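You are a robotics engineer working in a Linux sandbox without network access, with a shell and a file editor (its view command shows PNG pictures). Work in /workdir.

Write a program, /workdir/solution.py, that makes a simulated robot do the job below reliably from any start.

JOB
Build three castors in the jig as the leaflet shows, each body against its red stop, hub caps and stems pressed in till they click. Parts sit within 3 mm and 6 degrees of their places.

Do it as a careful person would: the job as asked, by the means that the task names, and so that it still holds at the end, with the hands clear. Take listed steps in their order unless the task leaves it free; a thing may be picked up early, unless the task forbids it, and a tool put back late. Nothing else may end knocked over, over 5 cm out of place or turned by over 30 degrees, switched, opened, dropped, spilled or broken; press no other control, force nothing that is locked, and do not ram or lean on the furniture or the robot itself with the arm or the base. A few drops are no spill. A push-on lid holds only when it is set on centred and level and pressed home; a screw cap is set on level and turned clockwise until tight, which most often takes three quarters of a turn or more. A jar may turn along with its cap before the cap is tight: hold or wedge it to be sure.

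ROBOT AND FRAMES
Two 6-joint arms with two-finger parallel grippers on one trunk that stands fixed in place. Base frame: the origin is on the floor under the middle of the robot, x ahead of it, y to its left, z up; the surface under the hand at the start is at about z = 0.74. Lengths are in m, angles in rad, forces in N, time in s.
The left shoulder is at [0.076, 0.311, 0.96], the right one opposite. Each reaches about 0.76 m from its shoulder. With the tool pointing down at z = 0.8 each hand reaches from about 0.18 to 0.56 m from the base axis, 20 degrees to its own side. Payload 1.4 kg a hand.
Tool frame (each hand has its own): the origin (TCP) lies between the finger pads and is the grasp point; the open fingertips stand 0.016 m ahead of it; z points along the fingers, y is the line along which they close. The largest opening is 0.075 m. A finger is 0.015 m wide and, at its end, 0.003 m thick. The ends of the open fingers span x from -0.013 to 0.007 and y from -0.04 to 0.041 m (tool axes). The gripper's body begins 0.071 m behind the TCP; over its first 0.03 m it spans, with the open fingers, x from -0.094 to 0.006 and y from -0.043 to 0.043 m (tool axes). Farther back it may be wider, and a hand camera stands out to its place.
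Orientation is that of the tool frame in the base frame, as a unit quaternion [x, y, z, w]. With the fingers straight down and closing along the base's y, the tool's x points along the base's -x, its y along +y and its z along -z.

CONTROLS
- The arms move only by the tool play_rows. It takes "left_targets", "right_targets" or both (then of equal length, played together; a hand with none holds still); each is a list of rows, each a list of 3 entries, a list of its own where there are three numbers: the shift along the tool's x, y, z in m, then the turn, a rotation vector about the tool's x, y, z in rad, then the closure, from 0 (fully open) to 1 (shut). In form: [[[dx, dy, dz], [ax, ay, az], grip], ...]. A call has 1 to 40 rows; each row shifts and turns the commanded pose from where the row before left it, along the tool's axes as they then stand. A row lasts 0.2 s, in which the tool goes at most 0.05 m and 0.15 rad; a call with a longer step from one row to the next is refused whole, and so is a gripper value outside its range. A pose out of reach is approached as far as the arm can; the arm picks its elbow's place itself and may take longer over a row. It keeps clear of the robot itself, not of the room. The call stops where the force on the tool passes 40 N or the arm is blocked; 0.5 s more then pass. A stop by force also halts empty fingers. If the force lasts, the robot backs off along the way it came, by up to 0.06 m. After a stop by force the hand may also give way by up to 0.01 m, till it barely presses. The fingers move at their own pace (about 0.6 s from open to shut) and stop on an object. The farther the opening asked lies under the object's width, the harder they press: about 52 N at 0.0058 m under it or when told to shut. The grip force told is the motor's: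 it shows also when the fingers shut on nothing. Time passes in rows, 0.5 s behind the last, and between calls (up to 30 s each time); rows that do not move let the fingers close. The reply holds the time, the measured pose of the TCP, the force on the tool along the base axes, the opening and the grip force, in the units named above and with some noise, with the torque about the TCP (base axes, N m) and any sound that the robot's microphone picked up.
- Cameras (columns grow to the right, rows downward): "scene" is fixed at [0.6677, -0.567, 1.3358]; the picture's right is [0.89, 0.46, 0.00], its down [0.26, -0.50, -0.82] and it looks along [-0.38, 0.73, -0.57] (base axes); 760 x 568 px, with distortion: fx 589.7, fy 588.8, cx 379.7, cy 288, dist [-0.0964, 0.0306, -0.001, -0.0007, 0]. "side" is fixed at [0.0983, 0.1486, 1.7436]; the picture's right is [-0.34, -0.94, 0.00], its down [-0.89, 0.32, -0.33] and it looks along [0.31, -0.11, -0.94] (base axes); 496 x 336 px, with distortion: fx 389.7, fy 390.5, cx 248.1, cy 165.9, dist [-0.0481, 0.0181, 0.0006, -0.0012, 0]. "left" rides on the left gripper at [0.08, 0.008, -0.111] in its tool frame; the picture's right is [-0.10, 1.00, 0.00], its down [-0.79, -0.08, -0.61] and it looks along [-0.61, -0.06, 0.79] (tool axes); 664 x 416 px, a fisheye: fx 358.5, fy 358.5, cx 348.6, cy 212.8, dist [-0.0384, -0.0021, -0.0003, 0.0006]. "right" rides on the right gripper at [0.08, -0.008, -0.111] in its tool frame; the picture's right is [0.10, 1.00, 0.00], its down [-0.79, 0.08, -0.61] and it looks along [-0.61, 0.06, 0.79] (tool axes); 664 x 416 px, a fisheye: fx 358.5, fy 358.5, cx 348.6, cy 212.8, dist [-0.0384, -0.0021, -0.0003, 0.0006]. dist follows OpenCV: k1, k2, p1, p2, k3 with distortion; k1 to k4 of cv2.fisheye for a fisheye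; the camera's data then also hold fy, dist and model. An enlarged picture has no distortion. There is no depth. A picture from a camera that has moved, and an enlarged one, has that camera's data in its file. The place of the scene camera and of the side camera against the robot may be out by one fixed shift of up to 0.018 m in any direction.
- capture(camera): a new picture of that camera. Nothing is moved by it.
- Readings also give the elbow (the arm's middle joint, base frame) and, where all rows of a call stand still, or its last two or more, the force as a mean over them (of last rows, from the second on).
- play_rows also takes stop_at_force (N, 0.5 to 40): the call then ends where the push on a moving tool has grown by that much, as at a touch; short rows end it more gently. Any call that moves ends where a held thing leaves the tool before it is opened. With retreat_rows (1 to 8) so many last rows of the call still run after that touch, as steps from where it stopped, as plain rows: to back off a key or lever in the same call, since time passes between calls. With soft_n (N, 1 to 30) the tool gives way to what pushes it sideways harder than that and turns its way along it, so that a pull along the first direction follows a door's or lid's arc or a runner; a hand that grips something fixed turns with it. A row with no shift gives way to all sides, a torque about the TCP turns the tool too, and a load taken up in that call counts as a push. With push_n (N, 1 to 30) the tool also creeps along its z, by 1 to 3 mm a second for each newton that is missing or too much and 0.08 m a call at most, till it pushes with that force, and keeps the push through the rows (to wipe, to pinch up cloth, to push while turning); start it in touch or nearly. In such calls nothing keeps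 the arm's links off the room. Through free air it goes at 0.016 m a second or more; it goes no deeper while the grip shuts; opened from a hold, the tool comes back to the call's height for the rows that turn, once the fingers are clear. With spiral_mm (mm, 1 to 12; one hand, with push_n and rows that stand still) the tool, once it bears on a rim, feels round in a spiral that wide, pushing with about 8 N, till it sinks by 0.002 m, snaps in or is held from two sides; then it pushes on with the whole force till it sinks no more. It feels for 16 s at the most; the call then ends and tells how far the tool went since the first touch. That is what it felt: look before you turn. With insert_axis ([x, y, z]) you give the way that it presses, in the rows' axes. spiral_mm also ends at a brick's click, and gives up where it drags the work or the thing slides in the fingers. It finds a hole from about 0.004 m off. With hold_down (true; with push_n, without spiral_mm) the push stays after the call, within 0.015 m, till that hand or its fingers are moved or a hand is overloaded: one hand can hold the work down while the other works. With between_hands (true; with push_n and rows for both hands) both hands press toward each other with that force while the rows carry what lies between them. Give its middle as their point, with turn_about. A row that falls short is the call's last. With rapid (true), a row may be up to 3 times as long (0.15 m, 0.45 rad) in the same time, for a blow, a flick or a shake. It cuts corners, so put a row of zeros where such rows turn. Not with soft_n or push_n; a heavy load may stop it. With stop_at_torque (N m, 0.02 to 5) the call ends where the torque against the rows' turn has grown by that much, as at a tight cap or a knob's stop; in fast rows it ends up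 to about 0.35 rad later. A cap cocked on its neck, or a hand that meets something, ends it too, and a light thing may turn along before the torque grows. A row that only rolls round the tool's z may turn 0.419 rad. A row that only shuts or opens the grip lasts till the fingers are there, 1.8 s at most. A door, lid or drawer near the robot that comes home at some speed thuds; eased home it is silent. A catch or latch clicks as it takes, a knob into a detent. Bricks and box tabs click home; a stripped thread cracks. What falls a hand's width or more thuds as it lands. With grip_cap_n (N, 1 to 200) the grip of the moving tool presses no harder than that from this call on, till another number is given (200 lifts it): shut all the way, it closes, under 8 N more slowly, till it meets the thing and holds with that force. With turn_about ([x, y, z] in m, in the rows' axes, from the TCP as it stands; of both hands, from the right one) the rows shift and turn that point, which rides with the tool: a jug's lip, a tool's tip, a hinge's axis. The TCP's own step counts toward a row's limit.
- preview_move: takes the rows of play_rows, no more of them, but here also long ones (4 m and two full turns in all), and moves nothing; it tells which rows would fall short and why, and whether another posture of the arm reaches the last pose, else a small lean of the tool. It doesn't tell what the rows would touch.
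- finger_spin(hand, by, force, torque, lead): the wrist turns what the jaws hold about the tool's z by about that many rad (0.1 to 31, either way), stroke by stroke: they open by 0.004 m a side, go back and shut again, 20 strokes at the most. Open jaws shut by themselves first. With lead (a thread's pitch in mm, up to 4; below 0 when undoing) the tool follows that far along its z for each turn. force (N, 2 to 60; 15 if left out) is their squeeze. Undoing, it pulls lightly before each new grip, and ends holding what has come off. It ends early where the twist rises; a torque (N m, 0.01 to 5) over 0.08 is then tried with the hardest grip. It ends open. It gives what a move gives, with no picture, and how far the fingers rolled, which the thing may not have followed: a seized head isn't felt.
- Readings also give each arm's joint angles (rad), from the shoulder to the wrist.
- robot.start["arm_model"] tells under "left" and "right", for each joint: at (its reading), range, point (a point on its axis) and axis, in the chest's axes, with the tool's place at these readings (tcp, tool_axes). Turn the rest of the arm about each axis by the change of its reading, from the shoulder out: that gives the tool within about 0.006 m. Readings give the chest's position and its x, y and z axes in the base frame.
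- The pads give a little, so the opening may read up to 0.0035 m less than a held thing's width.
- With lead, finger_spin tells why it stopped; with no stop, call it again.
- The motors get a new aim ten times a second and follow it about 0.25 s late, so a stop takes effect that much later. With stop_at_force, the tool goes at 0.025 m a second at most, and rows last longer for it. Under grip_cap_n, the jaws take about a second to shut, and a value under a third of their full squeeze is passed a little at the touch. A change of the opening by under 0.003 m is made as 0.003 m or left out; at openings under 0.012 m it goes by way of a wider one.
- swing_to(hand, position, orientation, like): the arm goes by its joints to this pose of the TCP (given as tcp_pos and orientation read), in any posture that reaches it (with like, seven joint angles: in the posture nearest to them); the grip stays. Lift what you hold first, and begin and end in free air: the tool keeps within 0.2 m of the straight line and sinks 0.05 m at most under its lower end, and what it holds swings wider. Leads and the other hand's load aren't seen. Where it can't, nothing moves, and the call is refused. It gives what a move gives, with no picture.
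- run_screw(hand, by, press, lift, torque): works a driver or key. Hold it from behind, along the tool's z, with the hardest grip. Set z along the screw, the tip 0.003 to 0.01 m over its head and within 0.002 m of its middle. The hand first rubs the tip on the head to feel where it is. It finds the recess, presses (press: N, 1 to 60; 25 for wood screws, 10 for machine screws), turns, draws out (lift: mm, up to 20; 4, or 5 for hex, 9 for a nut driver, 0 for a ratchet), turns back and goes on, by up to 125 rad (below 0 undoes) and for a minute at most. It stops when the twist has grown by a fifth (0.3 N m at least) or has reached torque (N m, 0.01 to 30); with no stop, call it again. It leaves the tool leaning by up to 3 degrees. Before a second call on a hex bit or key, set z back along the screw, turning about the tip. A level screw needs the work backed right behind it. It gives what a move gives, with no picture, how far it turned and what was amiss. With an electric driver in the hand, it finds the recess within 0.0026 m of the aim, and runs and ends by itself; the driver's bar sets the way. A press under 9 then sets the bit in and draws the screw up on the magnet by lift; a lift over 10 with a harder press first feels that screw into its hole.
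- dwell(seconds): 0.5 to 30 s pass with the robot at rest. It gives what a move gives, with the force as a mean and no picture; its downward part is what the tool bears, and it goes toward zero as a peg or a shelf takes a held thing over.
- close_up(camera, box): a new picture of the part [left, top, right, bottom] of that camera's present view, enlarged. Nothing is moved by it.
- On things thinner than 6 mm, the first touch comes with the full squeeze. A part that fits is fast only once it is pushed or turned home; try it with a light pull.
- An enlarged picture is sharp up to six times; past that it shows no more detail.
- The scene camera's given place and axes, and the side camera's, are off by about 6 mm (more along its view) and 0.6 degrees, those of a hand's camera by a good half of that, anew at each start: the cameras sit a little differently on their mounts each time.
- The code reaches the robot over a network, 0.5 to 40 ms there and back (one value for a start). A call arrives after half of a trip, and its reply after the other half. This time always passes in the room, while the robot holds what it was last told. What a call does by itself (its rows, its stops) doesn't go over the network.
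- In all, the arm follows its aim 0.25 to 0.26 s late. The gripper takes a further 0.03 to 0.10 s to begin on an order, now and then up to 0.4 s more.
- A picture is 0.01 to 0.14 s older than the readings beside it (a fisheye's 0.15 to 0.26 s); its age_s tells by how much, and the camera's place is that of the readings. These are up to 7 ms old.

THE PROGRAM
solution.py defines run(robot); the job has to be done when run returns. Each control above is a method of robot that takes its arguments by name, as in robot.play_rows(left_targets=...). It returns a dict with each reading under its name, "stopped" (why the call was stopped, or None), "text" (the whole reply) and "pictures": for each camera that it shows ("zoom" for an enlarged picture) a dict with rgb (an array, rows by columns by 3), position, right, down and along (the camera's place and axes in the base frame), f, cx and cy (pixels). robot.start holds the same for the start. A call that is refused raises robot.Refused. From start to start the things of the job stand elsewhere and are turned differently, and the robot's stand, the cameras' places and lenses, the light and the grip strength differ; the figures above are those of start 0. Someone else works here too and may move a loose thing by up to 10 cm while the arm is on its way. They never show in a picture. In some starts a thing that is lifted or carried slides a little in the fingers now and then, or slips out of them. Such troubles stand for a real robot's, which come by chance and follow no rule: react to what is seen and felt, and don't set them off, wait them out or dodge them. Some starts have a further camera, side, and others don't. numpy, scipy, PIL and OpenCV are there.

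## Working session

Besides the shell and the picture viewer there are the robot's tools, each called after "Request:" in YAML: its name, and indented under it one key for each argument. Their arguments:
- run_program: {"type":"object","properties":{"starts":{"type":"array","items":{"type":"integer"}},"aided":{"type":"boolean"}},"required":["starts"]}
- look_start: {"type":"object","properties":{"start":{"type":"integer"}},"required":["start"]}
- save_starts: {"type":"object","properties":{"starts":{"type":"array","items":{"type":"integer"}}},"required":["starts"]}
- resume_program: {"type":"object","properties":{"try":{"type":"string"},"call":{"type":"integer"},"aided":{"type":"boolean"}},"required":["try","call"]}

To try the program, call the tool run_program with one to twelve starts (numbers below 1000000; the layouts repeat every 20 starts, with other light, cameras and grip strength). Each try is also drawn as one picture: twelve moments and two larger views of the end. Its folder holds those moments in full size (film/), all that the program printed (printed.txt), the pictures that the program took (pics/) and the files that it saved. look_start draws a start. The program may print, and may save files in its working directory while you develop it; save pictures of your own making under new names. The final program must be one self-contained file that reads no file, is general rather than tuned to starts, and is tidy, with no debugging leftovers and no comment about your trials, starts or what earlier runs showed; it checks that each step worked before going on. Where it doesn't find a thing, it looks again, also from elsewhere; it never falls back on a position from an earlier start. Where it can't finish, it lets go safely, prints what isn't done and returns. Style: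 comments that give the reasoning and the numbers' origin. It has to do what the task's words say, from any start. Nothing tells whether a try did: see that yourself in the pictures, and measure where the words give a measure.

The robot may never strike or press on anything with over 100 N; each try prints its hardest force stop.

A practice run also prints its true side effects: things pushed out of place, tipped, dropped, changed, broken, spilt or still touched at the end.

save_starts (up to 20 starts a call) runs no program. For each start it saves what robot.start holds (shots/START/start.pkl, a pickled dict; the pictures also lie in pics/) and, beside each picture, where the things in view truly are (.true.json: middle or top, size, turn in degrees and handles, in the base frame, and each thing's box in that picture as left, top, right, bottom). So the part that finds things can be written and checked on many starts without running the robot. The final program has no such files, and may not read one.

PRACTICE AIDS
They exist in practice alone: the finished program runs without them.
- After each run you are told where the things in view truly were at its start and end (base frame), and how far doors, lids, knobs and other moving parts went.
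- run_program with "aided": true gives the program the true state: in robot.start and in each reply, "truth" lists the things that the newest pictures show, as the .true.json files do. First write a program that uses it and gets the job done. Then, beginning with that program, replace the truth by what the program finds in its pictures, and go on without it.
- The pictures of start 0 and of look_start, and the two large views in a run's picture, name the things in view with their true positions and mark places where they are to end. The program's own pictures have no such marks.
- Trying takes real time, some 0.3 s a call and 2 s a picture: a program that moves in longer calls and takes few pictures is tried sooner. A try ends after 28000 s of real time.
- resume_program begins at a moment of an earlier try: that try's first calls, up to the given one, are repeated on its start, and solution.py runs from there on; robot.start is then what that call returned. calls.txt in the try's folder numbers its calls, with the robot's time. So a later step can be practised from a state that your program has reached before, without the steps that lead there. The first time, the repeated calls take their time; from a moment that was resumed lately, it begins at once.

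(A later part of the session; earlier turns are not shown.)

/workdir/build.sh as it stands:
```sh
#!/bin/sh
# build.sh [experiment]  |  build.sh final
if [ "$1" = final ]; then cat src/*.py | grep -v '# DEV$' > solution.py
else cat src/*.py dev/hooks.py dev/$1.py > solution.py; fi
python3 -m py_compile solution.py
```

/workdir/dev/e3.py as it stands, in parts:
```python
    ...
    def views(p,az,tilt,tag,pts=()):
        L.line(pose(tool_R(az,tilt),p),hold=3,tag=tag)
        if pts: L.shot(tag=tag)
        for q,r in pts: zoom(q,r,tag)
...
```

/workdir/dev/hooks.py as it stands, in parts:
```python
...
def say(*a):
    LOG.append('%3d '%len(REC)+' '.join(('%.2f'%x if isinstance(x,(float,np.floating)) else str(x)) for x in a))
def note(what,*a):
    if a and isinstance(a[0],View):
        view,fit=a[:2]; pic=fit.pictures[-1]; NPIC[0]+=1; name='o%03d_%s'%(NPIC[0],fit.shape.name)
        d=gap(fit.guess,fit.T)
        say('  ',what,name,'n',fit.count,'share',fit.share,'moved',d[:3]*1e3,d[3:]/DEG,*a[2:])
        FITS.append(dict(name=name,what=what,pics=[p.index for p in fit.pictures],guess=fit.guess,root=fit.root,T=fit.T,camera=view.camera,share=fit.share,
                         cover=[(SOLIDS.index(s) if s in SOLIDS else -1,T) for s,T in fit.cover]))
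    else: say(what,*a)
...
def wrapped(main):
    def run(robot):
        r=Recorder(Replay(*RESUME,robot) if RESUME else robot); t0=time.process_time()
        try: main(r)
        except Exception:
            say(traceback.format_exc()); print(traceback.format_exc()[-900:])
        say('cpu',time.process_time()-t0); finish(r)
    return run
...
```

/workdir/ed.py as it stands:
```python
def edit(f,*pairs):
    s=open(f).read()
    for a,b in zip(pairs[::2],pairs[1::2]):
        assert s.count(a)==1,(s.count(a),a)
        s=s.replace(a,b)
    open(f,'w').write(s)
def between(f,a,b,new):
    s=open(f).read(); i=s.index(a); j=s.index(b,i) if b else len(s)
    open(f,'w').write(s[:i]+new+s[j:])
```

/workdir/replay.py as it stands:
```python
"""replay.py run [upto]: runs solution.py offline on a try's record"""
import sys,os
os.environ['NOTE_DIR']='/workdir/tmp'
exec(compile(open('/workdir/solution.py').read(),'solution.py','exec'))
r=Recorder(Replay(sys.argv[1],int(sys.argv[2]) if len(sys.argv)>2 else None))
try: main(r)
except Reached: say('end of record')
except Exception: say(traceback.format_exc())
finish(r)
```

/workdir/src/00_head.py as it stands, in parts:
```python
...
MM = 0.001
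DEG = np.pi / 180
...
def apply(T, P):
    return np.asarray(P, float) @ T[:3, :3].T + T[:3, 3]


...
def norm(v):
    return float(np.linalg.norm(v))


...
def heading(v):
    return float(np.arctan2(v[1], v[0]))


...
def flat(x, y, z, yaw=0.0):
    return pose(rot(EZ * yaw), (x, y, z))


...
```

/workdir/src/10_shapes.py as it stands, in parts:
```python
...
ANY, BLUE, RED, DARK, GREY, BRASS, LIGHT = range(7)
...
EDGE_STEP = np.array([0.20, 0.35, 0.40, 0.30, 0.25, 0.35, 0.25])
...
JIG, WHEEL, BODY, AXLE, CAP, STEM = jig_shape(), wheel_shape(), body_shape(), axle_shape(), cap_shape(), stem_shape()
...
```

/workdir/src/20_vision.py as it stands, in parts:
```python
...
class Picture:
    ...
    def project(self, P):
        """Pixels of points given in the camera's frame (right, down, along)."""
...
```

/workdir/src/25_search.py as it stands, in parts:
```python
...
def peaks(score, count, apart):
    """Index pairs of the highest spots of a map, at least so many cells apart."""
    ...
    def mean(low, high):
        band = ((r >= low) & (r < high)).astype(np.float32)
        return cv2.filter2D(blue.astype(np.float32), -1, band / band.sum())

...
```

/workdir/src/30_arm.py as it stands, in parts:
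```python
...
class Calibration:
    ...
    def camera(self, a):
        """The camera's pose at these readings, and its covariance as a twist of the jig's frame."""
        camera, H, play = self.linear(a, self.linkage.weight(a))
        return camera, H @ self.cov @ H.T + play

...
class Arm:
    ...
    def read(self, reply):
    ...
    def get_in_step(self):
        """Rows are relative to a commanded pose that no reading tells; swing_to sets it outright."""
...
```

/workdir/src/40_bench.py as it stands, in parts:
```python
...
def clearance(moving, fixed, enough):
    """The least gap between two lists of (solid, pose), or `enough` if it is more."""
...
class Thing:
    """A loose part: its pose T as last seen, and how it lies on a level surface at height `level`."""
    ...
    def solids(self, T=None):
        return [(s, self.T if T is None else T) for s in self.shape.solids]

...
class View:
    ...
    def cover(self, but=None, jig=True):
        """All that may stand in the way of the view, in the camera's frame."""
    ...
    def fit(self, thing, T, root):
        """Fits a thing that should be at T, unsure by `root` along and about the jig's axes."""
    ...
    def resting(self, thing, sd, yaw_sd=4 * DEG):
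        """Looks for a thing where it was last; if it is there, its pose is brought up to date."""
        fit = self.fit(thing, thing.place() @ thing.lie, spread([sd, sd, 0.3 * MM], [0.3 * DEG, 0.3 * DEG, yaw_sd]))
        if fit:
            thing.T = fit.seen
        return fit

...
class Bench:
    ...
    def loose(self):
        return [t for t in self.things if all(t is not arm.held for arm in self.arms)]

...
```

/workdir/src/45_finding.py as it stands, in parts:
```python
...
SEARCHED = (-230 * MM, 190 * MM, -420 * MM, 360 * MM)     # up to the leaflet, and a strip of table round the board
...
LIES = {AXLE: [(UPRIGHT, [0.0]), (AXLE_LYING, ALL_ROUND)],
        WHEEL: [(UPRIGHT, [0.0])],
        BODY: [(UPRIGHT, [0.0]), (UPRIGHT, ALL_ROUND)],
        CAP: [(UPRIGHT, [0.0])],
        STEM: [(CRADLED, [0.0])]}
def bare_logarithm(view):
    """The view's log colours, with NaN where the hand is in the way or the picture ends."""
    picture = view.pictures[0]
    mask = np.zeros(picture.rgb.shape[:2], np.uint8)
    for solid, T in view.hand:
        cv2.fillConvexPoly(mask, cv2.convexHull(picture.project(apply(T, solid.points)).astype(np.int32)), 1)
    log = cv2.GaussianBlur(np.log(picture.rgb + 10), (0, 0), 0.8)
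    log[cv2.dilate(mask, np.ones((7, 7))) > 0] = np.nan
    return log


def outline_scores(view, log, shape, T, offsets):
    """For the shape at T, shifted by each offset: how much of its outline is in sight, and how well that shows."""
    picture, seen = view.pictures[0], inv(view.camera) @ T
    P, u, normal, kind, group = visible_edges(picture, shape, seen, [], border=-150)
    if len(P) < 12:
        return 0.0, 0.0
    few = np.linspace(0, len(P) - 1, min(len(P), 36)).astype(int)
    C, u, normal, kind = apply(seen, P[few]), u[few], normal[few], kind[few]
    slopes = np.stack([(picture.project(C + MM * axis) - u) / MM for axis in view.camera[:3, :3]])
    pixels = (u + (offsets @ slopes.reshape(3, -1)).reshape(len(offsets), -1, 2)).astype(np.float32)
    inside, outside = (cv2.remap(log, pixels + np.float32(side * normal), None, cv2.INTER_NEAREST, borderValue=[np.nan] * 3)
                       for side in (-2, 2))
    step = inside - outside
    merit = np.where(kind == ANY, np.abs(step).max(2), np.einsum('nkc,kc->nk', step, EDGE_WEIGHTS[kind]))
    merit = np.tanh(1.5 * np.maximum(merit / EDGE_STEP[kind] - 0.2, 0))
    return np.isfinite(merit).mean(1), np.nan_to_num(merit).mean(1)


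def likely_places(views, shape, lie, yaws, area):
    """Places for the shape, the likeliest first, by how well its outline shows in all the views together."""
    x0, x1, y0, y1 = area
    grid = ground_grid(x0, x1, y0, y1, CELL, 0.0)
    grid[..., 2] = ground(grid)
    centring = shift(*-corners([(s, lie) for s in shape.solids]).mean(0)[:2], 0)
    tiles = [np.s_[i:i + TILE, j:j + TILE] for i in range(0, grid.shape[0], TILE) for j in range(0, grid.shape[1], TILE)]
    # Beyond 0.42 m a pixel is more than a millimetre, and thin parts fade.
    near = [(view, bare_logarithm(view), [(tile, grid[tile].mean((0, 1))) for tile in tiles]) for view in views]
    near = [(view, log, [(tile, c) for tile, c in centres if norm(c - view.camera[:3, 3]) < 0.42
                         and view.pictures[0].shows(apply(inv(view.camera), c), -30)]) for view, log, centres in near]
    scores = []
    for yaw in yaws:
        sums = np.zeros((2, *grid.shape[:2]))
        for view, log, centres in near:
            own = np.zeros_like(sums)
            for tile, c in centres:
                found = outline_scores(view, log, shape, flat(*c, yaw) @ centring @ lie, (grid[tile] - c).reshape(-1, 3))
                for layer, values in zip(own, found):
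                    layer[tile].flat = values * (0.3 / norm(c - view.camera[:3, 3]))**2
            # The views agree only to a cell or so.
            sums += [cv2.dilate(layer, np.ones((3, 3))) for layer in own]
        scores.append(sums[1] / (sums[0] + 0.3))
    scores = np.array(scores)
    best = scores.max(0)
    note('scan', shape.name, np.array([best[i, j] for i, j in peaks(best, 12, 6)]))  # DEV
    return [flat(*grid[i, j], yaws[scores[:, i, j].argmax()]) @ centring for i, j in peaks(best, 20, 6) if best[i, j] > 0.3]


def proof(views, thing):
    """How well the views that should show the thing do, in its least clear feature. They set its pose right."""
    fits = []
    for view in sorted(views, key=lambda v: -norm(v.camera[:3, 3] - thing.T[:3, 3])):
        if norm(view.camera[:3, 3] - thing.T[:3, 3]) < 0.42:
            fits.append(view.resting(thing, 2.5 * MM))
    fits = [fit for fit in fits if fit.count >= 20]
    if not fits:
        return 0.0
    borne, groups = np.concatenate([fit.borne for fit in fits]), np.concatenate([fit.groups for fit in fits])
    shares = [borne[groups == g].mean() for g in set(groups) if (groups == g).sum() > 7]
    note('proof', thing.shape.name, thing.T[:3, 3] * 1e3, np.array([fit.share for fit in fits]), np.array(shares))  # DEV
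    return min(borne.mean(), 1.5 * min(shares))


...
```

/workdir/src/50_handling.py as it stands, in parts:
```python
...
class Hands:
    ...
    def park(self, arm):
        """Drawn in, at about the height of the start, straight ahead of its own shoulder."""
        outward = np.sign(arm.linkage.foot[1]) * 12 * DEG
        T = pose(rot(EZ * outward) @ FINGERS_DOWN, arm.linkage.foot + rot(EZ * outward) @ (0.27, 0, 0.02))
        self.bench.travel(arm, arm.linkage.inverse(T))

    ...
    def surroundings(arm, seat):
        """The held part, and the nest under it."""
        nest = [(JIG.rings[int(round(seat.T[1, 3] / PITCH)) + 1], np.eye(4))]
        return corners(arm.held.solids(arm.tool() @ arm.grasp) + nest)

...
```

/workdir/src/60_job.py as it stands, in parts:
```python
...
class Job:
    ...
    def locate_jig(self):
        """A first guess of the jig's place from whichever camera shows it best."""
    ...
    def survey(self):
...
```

View /workdir/tmp/m.png

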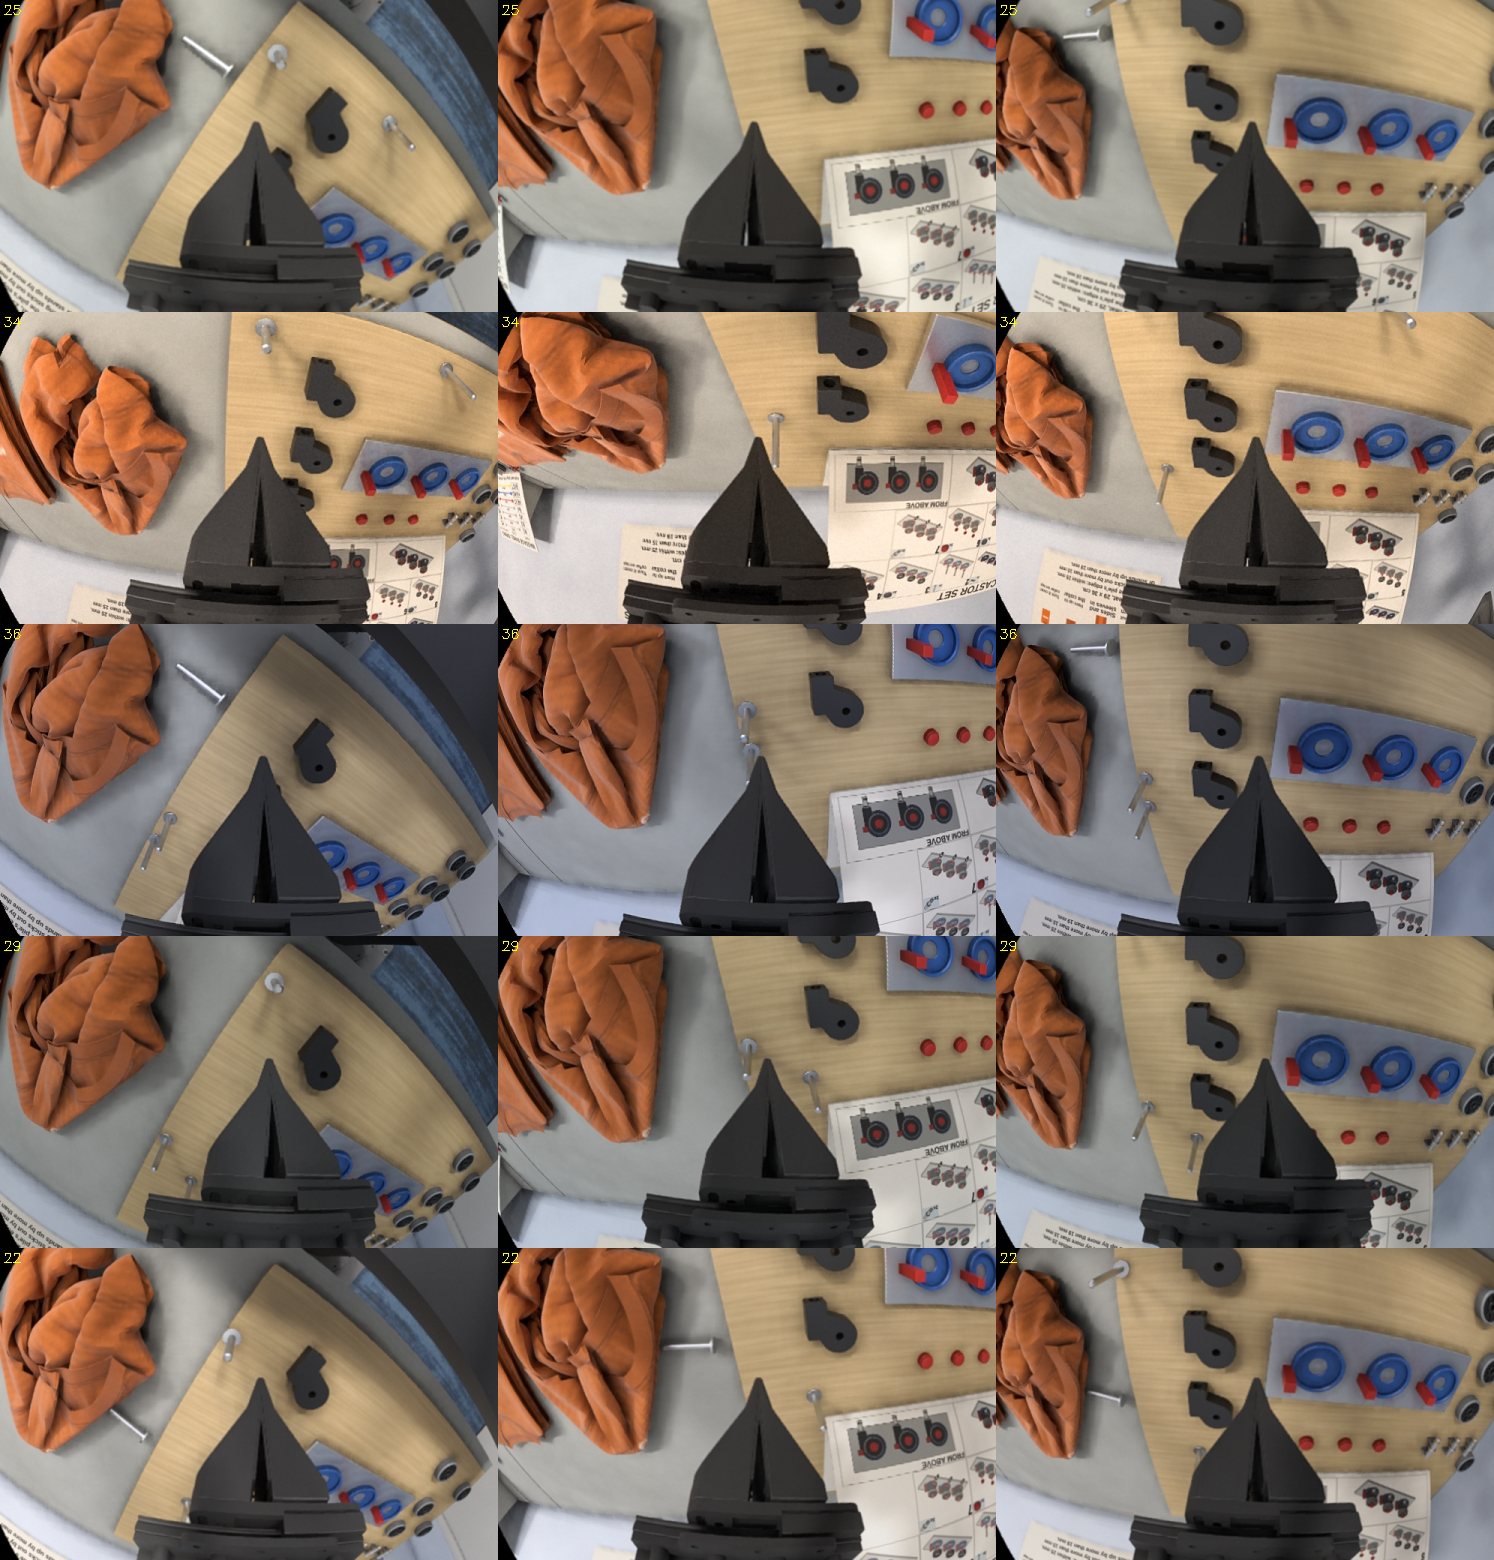

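```bash
cd /workdir && cat > e.py <<'E'
exec(open('ed.py').read())
edit('src/45_finding.py',
'''with NaN where the hand is in the way or the picture ends."""''','''with NaN where the hand or a known thing is in the way."""''',
"""    for solid, T in view.hand:
        cv2.fillConvexPoly(mask, cv2.convexHull(picture.project(apply(T, solid.points)).astype(np.int32)), 1)
""","""    for solid, T in view.cover():
        cv2.fillConvexPoly(mask, cv2.convexHull(picture.project(apply(T, solid.points)).astype(np.int32)), 1)
""",
"""    merit = np.tanh(1.5 * np.maximum(merit / EDGE_STEP[kind] - 0.2, 0))
""","""    merit = np.tanh(1.5 * np.maximum(merit / EDGE_STEP[kind] - 0.2, 0))
    # Steel and rubber are grey: log red over blue is under 0.3 on them, 0.5 on the board and more on cloth.
    merit *= np.where(kind == ANY, np.clip(2 - np.abs(inside[..., 0] - inside[..., 2]) / 0.3, 0, 1), 1)
""",
"""        scores.append(sums[1] / (sums[0] + 0.3))
""","""        # Clutter fits any outline a little, wherever it is laid; a part stands out from its surroundings.
        score = sums[1] / (sums[0] + 0.3)
        scores.append(score - 0.7 * cv2.blur(score, (13, 13)))
""","if best[i, j] > 0.3]","if best[i, j] > 0.2]")
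E
python3 e.py; ./build.sh x7; cat > all.sh <<'E'
for s in "$@"; do ( mkdir -p tmp/r$s; NOTE_DIR=tmp/r$s python3 replay.py runs/021_start$s ) & 
if [ $(jobs -r | wc -l) -ge 2 ]; then wait -n; fi; done; wait
E
sed -i "s#os.environ\['NOTE_DIR'\]='/workdir/tmp'#os.environ.setdefault('NOTE_DIR','/workdir/tmp')#" replay.py; bash all.sh 21 25 34 36 29 22; for s in 21 25 34 36 29 22; do echo == $s; grep -v ' jig o\| fit o\|fingers\|proof [wbcs]' tmp/r$s/log.txt | cut -c1-170; done
```

```text
== 21
 24 scan wheel [0.45 0.4  0.38 0.38 0.38 0.34 0.22 0.2  0.19 0.19 0.19 0.18]
 24 FOUND wheel 6 0.8s [-121.  271.    1.    0.] [ 40. 190.  -1.  -0.] [-140.  115.   -0.   -0.] [-40. 190.  -1.  -0.] [ 53. 301.  -1.  -0.] [-41. 271.   0.   0.]
 24 scan body [0.66 0.66 0.65 0.2  0.18 0.18 0.17 0.17 0.17 0.16 0.16 0.16]
 24 FOUND body 3 0.8s [-100. -200.   -0.   -0.] [ -10. -201.   -0.   -0.] [  81. -201.    0.   -0.]
 24 scan cap [0.69 0.68 0.67 0.16 0.16 0.14 0.12 0.12 0.1  0.1  0.09 0.07]
 24 FOUND cap 3 0.7s [131.  45.  -1.  -0.] [131. -15.  -1.   0.] [131. -75.  -1.   0.]
 24 scan stem [0.42 0.41 0.39 0.39 0.25 0.24 0.23 0.22 0.22 0.21 0.21 0.21]
 24 FOUND stem 3 0.9s [ 99. 206.  16.  -0.] [ 99. 151.  16.  -1.] [100. 261.  16.  -0.]
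 24 scan axle [0.48 0.41 0.26 0.24 0.24 0.22 0.22 0.21 0.21 0.2  0.19 0.19]
 24 proof axle [-150.89 -127.99   -1.26] [0.81 0.8 ] [0.8  0.83 0.77]
 24 proof axle [-146.16 -330.98  -14.63] [0.92] [0.98 0.89 0.73]
 24 proof axle [-222.17 -299.24   -5.78] [0.43] [0.66 0.11 0.21]
 24 proof axle [  80.  -325.    -8.5] [0.32 0.4  0.22 0.24] [0.27 0.39 0.08]
 24 proof axle [-195.   -25.    -8.5] [0.25] [0.38 0.03 0.2 ]
 24 proof axle [-222.57 -259.52   -8.86] [0.43 0.35] [0.48 0.25 0.39]
 24 scan axle [0.44 0.4  0.36 0.35 0.35 0.33 0.31 0.31 0.31 0.3  0.3  0.29]
 24 proof axle [  69.03 -400.42    0.38] [0.53 0.71 0.52 0.51] [0.61 0.43 0.51]
 24 FOUND axle 3 41.2s [-151. -128.   -1.    0.] [-146. -331.  -15.    0.] [  69. -400.    0.   85.]
== 25
 24 scan wheel [0.41 0.39 0.37 0.36 0.36 0.26 0.2  0.19 0.19 0.19 0.19 0.18]
 24 FOUND wheel 4 0.8s [-40. 190.  -1.  -0.] [-121.  271.   -3.   -0.] [ 39. 271.   5.   0.] [-41. 271.   1.   0.]
 24 scan body [0.65 0.64 0.64 0.26 0.21 0.2  0.19 0.18 0.18 0.17 0.16 0.16]
 24 FOUND body 3 0.8s [  81. -200.   -2.    0.] [-101. -200.    1.   -0.] [ -10. -200.   -1.   -0.]
 24 scan cap [0.67 0.66 0.66 0.16 0.16 0.14 0.14 0.12 0.11 0.08 0.08 0.06]
 24 FOUND cap 3 0.8s [130. -15.  -1.   0.] [131. -75.  -1.   0.] [130.  45.  -1.  -0.]
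 24 scan stem [0.41 0.41 0.41 0.35 0.28 0.25 0.23 0.23 0.22 0.21 0.21 0.21]
 24 FOUND stem 3 0.8s [ 99. 206.  16.  -0.] [ 99. 151.  16.  -0.] [ 99. 261.  16.  -0.]
 24 scan axle [0.47 0.44 0.31 0.29 0.27 0.26 0.24 0.22 0.22 0.21 0.21 0.2 ]
 24 proof axle [-154.65 -148.09   -1.89] [0.68 0.86] [0.76 0.81 0.68]
 24 proof axle [-133.86 -298.68   -1.35] [0.82 0.78 0.76] [0.82 0.85 0.52]
 24 proof axle [ -87.5 -325.    -8.5] [0.28 0.3  0.38] [0.27 0.38 0.43]
 24 proof axle [-125.  185.    0.] [0.31] [0.34 0.19 0.53]
 24 proof axle [-105.  160.    0.] [0.34] [0.33 0.3  0.61]
 24 proof axle [-105.  -325.    -8.5] [0.33 0.31 0.18] [0.29 0.24 0.3 ]
 24 proof axle [-140.   152.5    0. ] [0.39] [0.32 0.42 0.7 ]
 24 proof axle [-185.  -325.    -8.5] [0.13 0.27] [0.12 0.28 0.09]
 24 proof axle [-145.  175.    0.] [0.35] [0.38 0.29 0.42]
 24 proof axle [-105.   182.5    0. ] [0.37] [0.37 0.32 0.53]
 24 proof axle [-210.    30.    -8.5] [0.39] [0.51 0.18]
 24 proof axle [ 27.39 291.15  -0.42] [0.29 0.46] [0.36 0.45 0.25]
 24 proof axle [-112.5  137.5    0. ] [0.28] [0.28 0.38 0.02]
 24 proof axle [172.5 285.    0. ] [0.38] [0.38 0.43 0.14]
 24 scan axle [0.43 0.37 0.36 0.34 0.33 0.33 0.31 0.31 0.31 0.31 0.3  0.3 ]
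 24 proof axle [ -84.78 -327.64   -4.33] [0.56 0.57 0.63] [0.62 0.59 0.36]
 24 FOUND axle 3 43.5s [-155. -148.   -2.   -0.] [-134. -299.   -1.    0.] [ -85. -328.   -4.  -92.]
== 34
 24 scan wheel [0.41 0.39 0.37 0.37 0.36 0.25 0.2  0.19 0.19 0.19 0.18 0.18]
 24 FOUND wheel 5 0.9s [ 40. 190.  -1.  -0.] [-40. 270.   2.   0.] [-40. 190.  -0.  -0.] [-121.  189.   -6.   -0.] [ 41. 271.   4.   0.]
 24 scan body [0.67 0.65 0.62 0.23 0.22 0.21 0.19 0.19 0.18 0.18 0.18 0.17]
 24 FOUND body 3 0.9s [ -10. -200.   -1.   -2.] [-100. -200.   -0.   -0.] [  81. -201.   -0.   -0.]
 24 scan cap [0.68 0.67 0.66 0.16 0.14 0.13 0.12 0.12 0.12 0.1  0.08 0.07]
 24 FOUND cap 3 0.8s [130.  45.  -0.  -0.] [130. -15.  -1.  -0.] [130. -75.  -1.   0.]
 24 scan stem [0.49 0.47 0.46 0.27 0.25 0.24 0.23 0.23 0.22 0.22 0.22 0.22]
 24 FOUND stem 3 0.9s [ 99. 151.  16.  -1.] [ 99. 261.  16.  -1.] [ 99. 206.  16.  -1.]
 24 scan axle [0.51 0.47 0.45 0.29 0.26 0.26 0.25 0.22 0.22 0.21 0.21 0.2 ]
 24 proof axle [-167.09  -70.48   -0.13] [0.88 0.73 0.85 0.66] [0.79 0.8  0.85]
 24 proof axle [ 113.15 -282.45    0.54] [0.82 0.81 0.87] [0.9  0.82 0.37]
 24 proof axle [-165.03 -282.57   -0.52] [0.81 0.68] [0.76 0.8  0.52]
 24 FOUND axle 3 0.9s [-167.  -70.   -0.   -0.] [ 113. -282.    1.    0.] [-165. -283.   -1.   -0.]
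== 36
 24 scan wheel [0.42 0.38 0.37 0.37 0.35 0.31 0.2  0.2  0.2  0.2  0.19 0.19]
 24 FOUND wheel 6 0.9s [-120.  189.   -3.   -0.] [-40. 190.  -1.  -0.] [ 40. 189.  -2.  -0.] [-121.  271.   -2.   -0.] [ 40. 271.   6.   0.] [-40. 271.  -0.  -0.]
 24 scan body [0.68 0.65 0.62 0.19 0.17 0.16 0.16 0.16 0.16 0.15 0.15 0.15]
 24 FOUND body 3 0.9s [  80. -200.   -1.   -0.] [-100. -200.    1.   -0.] [ -10. -200.   -1.   -0.]
 24 scan cap [0.69 0.67 0.66 0.16 0.16 0.14 0.13 0.13 0.13 0.1  0.09 0.07]
 24 FOUND cap 3 0.8s [131.  45.  -1.  -0.] [131. -15.  -1.   0.] [131. -75.  -1.   0.]
 24 scan stem [0.42 0.42 0.41 0.31 0.25 0.23 0.23 0.22 0.22 0.22 0.21 0.21]
 24 FOUND stem 3 0.9s [ 99. 206.  16.   0.] [ 99. 261.  16.  -0.] [ 99. 151.  16.  -0.]
 24 scan axle [0.44 0.36 0.33 0.3  0.3  0.29 0.27 0.25 0.23 0.23 0.22 0.22]
 24 proof axle [ 125.55 -306.6    -1.06] [0.71 0.8  0.76 0.63] [0.84 0.67 0.37]
 24 proof axle [  74.03 -301.78   -0.94] [0.76 0.78 0.81 0.6 ] [0.72 0.8  0.61]
 24 proof axle [ -98.86 -331.84   -6.57] [0.49 0.42 0.26] [0.34 0.51 0.3 ]
 24 proof axle [-193.6  -265.07    8.45] [0.21 0.45] [0.51 0.08 0.13]
 24 proof axle [-115.  -360.    -8.5] [0.34 0.19] [0.28 0.17 0.49]
 24 proof axle [-229.06 -278.86   -8.51] [0.36 0.71] [0.58 0.33 0.38]
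 24 proof axle [-229.34 -103.47   -8.5 ] [0.31 0.54] [0.5  0.3  0.41]
 24 proof axle [-230.34 -265.19   -7.43] [0.31 0.47] [0.41 0.29 0.58]
 24 proof axle [-190.  -247.5    0. ] [0.28 0.28] [0.43 0.07 0.09]
 24 scan axle [0.39 0.34 0.34 0.34 0.33 0.32 0.31 0.31 0.31 0.31 0.3  0.3 ]
 24 proof axle [ -93.36 -326.1    -2.09] [0.63 0.54 0.65] [0.65 0.63 0.3 ]
 24 proof axle [-107.71 -404.94    2.3 ] [0.54 0.39] [0.58 0.34 0.34]
 24 proof axle [-43.6  138.74  10.01] [0.42 0.31 0.29 0.52 0.86] [0.53 0.3  0.36]
 24 proof axle [ 47.81 138.69  10.12] [0.3  0.36 0.59 0.7 ] [0.63 0.29 0.31]
 24 proof axle [-55.   -96.13   9.68] [0.42 0.44 0.57 0.41] [0.64 0.14 0.33]
 24 proof axle [ -27.4  -383.46    0.49] [0.54 0.5  0.54] [0.57 0.46 0.54]
 24 FOUND axle 3 44.2s [ 126. -307.   -1.    0.] [  74. -302.   -1.    0.] [ -27. -383.    0. -169.]
== 29
 24 scan wheel [0.38 0.37 0.37 0.36 0.34 0.31 0.23 0.2  0.2  0.19 0.19 0.18]
 24 FOUND wheel 6 0.9s [ 40. 190.  -2.  -0.] [-40. 190.  -0.  -0.] [-140.  160.   -2.   -0.] [-120.  271.   -1.   -0.] [ 40. 271.   3.   0.] [-40. 271.  -1.  -0.]
 24 scan body [0.67 0.65 0.61 0.27 0.2  0.18 0.18 0.17 0.17 0.17 0.16 0.16]
 24 FOUND body 3 0.9s [  81. -201.   -2.    0.] [-100. -200.    1.   -0.] [  -9. -199.   -1.    0.]
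 24 scan cap [0.69 0.67 0.66 0.19 0.16 0.15 0.14 0.13 0.13 0.13 0.1  0.08]
 24 FOUND cap 3 0.8s [131.  45.  -1.  -0.] [130. -15.  -1.   0.] [131. -75.  -1.   0.]
 24 scan stem [0.41 0.39 0.38 0.23 0.22 0.22 0.21 0.21 0.2  0.2  0.2  0.19]
 24 FOUND stem 3 0.9s [ 99. 151.  16.   0.] [ 99. 206.  16.  -0.] [ 99. 261.  16.  -1.]
 24 scan axle [0.48 0.45 0.4  0.26 0.23 0.22 0.22 0.22 0.22 0.22 0.22 0.22]
 24 proof axle [-146.29 -302.39   -3.87] [0.79 0.81] [0.82 0.85 0.53]
 24 proof axle [ 156.06 -235.5    -1.13] [0.82 0.72 0.73] [0.74 0.82 0.67]
 24 proof axle [ 101.48 -302.12   -1.45] [0.8  0.77 0.75 0.65] [0.76 0.73 0.66]
 24 FOUND axle 3 0.9s [-146. -302.   -4.    0.] [ 156. -235.   -1.    0.] [ 101. -302.   -1.    0.]
== 22
 24 scan wheel [0.41 0.4  0.4  0.36 0.31 0.29 0.19 0.19 0.19 0.18 0.18 0.17]
 24 FOUND wheel 6 0.9s [ 40. 190.  -1.  -0.] [-130.  130.   -0.   -0.] [-40. 190.  -0.  -0.] [-120.  271.    3.    0.] [ 15. 298.  -0.   0.] [178. 301.  -0.  -0.]
 24 scan body [0.67 0.63 0.6  0.2  0.19 0.18 0.18 0.17 0.17 0.17 0.16 0.16]
 24 FOUND body 3 0.9s [  81. -201.   -1.    0.] [-100. -200.    1.   -0.] [ -10. -199.   -1.   -0.]
 24 scan cap [0.71 0.69 0.69 0.17 0.16 0.14 0.13 0.12 0.12 0.12 0.09 0.09]
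 24 FOUND cap 3 0.8s [130.  45.  -1.  -0.] [130. -15.  -0.   0.] [130. -75.  -1.   0.]
 24 scan stem [0.46 0.45 0.42 0.26 0.25 0.23 0.22 0.22 0.21 0.21 0.2  0.2 ]
 24 FOUND stem 3 0.9s [ 99. 261.  16.  -0.] [ 99. 150.  15.   1.] [ 99. 206.  16.  -0.]
 24 scan axle [0.49 0.41 0.27 0.25 0.25 0.25 0.24 0.24 0.24 0.24 0.23 0.23]
 24 proof axle [ -99.15 -306.43   -2.69] [0.81 0.8  0.85] [0.88 0.74 0.75]
 24 proof axle [ 165.8  -228.14   -0.25] [0.65 0.77 0.64] [0.61 0.82 0.74]
 24 proof axle [-193.77 -206.83    6.42] [0.24 0.47] [0.53 0.08 0.28]
 24 proof axle [-193.47 -260.7     2.71] [0.23 0.45] [0.52 0.09 0.11]
 24 proof axle [-190. -225.    0.] [0.26 0.42] [0.51 0.07 0.29]
 24 proof axle [-232.35 -294.81   -6.82] [0.43] [0.45 0.4 ]
 24 proof axle [-193.85 -277.77    6.97] [0.17 0.46] [0.49 0.08 0.12]
 24 proof axle [-229.31 -272.76   -4.95] [0.34 0.44] [0.45 0.25 0.47]
 24 proof axle [-193.8  -193.31    7.02] [0.31 0.46] [0.58 0.13 0.15]
 24 proof axle [-230.  -150.    -8.5] [0.3  0.36] [0.28 0.39 0.49]
 24 proof axle [-190.  -242.5    0. ] [0.27 0.33] [0.45 0.09 0.14]
 24 proof axle [  64.55 -386.58   -7.47] [0.56 0.41 0.32 0.37] [0.37 0.46 0.18]
 24 proof axle [-190. -130.    0.] [0.36 0.23] [0.4  0.09 0.37]
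 24 proof axle [-187.5 -315.     0. ] [0.08 0.33] [0.25 0.16 0.07]
 24 proof axle [-150.   335.    -8.5] [0.41] [0.49 0.33 0.27]
 24 proof axle [-190.  -157.5    0. ] [0.33 0.27] [0.44 0.11 0.15]
 24 proof axle [120. 295.   0.] [0.34] [0.39 0.22 0.46]
 24 scan axle [0.42 0.39 0.37 0.36 0.36 0.34 0.32 0.32 0.32 0.31 0.31 0.31]
 24 proof axle [  70.41 -335.6     1.35] [0.6  0.63 0.63 0.59] [0.69 0.48 0.69]
 24 FOUND axle 3 45.4s [ -99. -306.   -3.    0.] [ 166. -228.   -0.    0.] [  70. -336.    1.  -97.]
```

```bash
cd /workdir && cat > e.py <<'E'
exec(open('ed.py').read())
edit('src/45_finding.py',
"""    C, u, normal, kind = apply(seen, P[few]), u[few], normal[few], kind[few]
""","""    C, u, normal, kind, group = apply(seen, P[few]), u[few], normal[few], kind[few], group[few]
""",
"""    # Steel and rubber are grey: log red over blue is under 0.3 on them, 0.5 on the board and more on cloth.
    merit *= np.where(kind == ANY, np.clip(2 - np.abs(inside[..., 0] - inside[..., 2]) / 0.3, 0, 1), 1)
    return np.isfinite(merit).mean(1), np.nan_to_num(merit).mean(1)
""","""    # Steel and rubber are grey: log red over blue is under 0.3 on them, 0.5 on the board and over 1 on cloth.
    tints = [np.abs(side[..., 0] - side[..., 2]) for side in (inside, outside)]
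    merit *= np.where(kind == ANY, np.clip(2 - np.maximum(tints[0], tints[1] - 0.5) / 0.3, 0, 1), 1)
    sight, merit = np.isfinite(merit), np.nan_to_num(merit)
    # Any straight edge looks like a shank, so the ends have to show as well.
    shares = [(merit[:, part].sum(1) + 0.2) / (sight[:, part].sum(1) + 1) for part in (group == 0, group > 0) if part.any()]
    return sight.mean(1), sight.mean(1) * np.prod(shares, 0)**(1 / len(shares))
""")
between('src/45_finding.py','def proof(views',None,'''def clearness(fits):
    """How well these fits bear a thing out, as a whole and in its least clear feature."""
    fits = [fit for fit in fits if fit.count >= 20]
    if not fits:
        return 0.0
    borne, groups = np.concatenate([fit.borne for fit in fits]), np.concatenate([fit.groups for fit in fits])
    return min([borne.mean()] + [1.6 * borne[groups == g].mean() for g in set(groups) if (groups == g).sum() > 7])


def candidates(bench, views, shape, lie, yaws, area):
    """(clearness, thing) for what may be such a part and is not yet known, the clearest first."""
    taken = [item for t in bench.loose() for item in t.solids()] + [(s, np.eye(4)) for s in JIG.rings + JIG.solids[1:]]
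    found = []
    for score, place in likely_places(views, shape, lie, yaws, area):
        thing = Thing(shape, place, lie)
        if clearance(thing.solids(), taken, 0.0) > -2 * MM:
            ranges = [norm(view.camera[:3, 3] - place[:3, 3]) for view in views]
            fits = [views[i].resting(thing, 2.5 * MM) for i in np.argsort(ranges)[::-1] if ranges[i] < 0.45]
            found.append((score, clearness(fits), thing))
            note('candidate', shape.name, score, clearness(fits), thing.T[:3, 3].round(3) * 1e3, heading(thing.place()[:3, 0]) / DEG)  # DEV
    return [(clear, thing) for score, clear, thing in sorted(found, key=lambda f: -f[0] * f[1]) if clear > 0.3]
''')
edit('src/45_finding.py',"""    note('scan', shape.name, np.array([best[i, j] for i, j in peaks(best, 12, 6)]))  # DEV
    return [flat(*grid[i, j], yaws[scores[:, i, j].argmax()]) @ centring for i, j in peaks(best, 20, 6) if best[i, j] > 0.2]""",
"""    return [(best[i, j], flat(*grid[i, j], yaws[scores[:, i, j].argmax()]) @ centring)
            for i, j in peaks(best, 10, 7) if best[i, j] > 0.2]""",
'"""Places for the shape,','"""(score, place) for the shape,')
E
python3 e.py; cat > dev/x7.py <<'E'
def main(robot):
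    job=Job(robot); job.locate_jig()
    for a in job.arms: a.get_in_step()
    job.hands.park(job.arms[0]); job.survey()
    for shape,n in ((WHEEL,6),(BODY,3),(CAP,3),(STEM,3),(AXLE,3)):
        for lie,yaws in LIES[shape]:
          if n>0:
            c=candidates(job.bench,job.views,shape,lie,yaws,SEARCHED)
            got=[t for cl,t in c if shape is not AXLE or cl>0.6][:n]; n-=len(got); job.bench.things+=got
            say('GOT',shape.name,len(got),np.array([cl for cl,t in c]))
run=wrapped(main)
E
./build.sh x7;  bash all.sh 21 25 34 36 29 22; for s in 21 25 34 36 29 22; do echo == $s; grep 'GOT\|Error\|candidate axle 0.[345]' tmp/r$s/log.txt | cut -c5-170; done
```

```text
== 21
GOT wheel 6 [0.59 0.65 0.67 0.63 0.61 0.64]
GOT body 3 [0.96 0.95 0.95]
GOT cap 3 [0.94 0.94 0.95]
GOT stem 3 [0.67 0.64 0.68]
candidate axle 0.47 0.80 [-151. -128.   -1.] 0.03
candidate axle 0.39 0.79 [-146. -331.  -15.] 0.31
GOT axle 2 [0.8  0.79]
candidate axle 0.36 0.00 [-189.   63.    1.] -168.00
candidate axle 0.35 0.55 [  69. -400.    0.] 85.41
candidate axle 0.34 0.57 [  73. -328.    3.] -89.98
GOT axle 0 [0.57 0.55 0.51 0.41 0.43 0.41]
== 25
GOT wheel 5 [0.7  0.61 0.64 0.61 0.48]
GOT body 3 [0.96 0.96 0.93]
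GOT cap 3 [0.93 0.93 0.86]
GOT stem 3 [0.64 0.65 0.62 0.47 0.31]
candidate axle 0.45 0.81 [-155. -148.   -2.] 0.07
candidate axle 0.42 0.79 [-134. -299.   -1.] 0.09
GOT axle 2 [0.81 0.79 0.32]
candidate axle 0.43 0.58 [ -85. -328.   -4.] -91.78
candidate axle 0.34 0.62 [ -89. -403.   -3.] 85.98
candidate axle 0.32 0.43 [165. 307.   7.] 179.06
candidate axle 0.30 0.26 [-127. -431.    1.] 54.00
GOT axle 1 [0.58 0.62 0.43 0.46 0.43 0.38]
== 34
GOT wheel 5 [0.81 0.67 0.68 0.64 0.58]
GOT body 3 [0.94 0.96 0.94]
GOT cap 3 [0.97 0.96 0.96]
GOT stem 3 [0.74 0.71 0.72]
candidate axle 0.50 0.80 [-167.  -70.   -0.] -0.04
candidate axle 0.46 0.59 [ 113. -282.    1.] 0.07
candidate axle 0.44 0.75 [-165. -283.   -1.] -0.07
GOT axle 2 [0.8  0.75 0.59 0.54 0.42 0.39 0.33 0.31]
candidate axle 0.31 0.48 [-109. -401.    2.] 3.82
GOT axle 1 [0.68 0.52 0.52 0.48 0.53 0.44 0.43 0.43 0.39]
== 36
GOT wheel 6 [0.68 0.6  0.62 0.62 0.65 0.65]
GOT body 3 [0.97 0.93 0.94]
GOT cap 3 [0.95 0.95 0.95]
GOT stem 3 [0.65 0.66 0.62]
candidate axle 0.41 0.58 [ 126. -307.   -1.] 0.21
candidate axle 0.35 0.74 [  74. -302.   -1.] 0.12
candidate axle 0.32 0.39 [ -99. -332.   -7.] -0.12
GOT axle 1 [0.74 0.58 0.39 0.48 0.41]
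candidate axle 0.38 0.47 [ -93. -326.   -2.] -94.90
candidate axle 0.31 0.43 [-109. -396.    2.] -2.92
candidate axle 0.31 0.47 [-102. -389.    4.] 81.47
GOT axle 0 [0.47 0.5  0.47 0.43 0.46 0.44]
== 29
GOT wheel 6 [0.66 0.62 0.62 0.63 0.57 0.65]
GOT body 3 [0.95 0.94 0.93]
GOT cap 3 [0.93 0.93 0.94]
GOT stem 3 [0.63 0.61 0.59]
candidate axle 0.47 0.80 [-146. -302.   -4.] 0.12
candidate axle 0.45 0.76 [ 156. -235.   -1.] 0.13
candidate axle 0.39 0.74 [ 101. -302.   -1.] 0.12
GOT axle 3 [0.8  0.76 0.74 0.46 0.31]
== 22
GOT wheel 6 [0.68 0.66 0.66 0.59 0.59 0.51]
GOT body 3 [0.96 0.92 0.93]
GOT cap 3 [0.95 0.95 0.95]
GOT stem 3 [0.67 0.68 0.69]
candidate axle 0.48 0.82 [ -99. -306.   -3.] 0.19
candidate axle 0.40 0.69 [ 166. -228.   -0.] 0.03
GOT axle 2 [0.82 0.69 0.43 0.39 0.38 0.33 0.31]
candidate axle 0.41 0.61 [  70. -336.    1.] -96.86
candidate axle 0.36 0.65 [  60. -400.    0.] 77.50
candidate axle 0.31 0.00 [-199.   16.    1.] -84.00
candidate axle 0.30 0.45 [109. 306.   0.] 84.67
GOT axle 1 [0.61 0.65 0.45 0.48 0.34 0.33]
```

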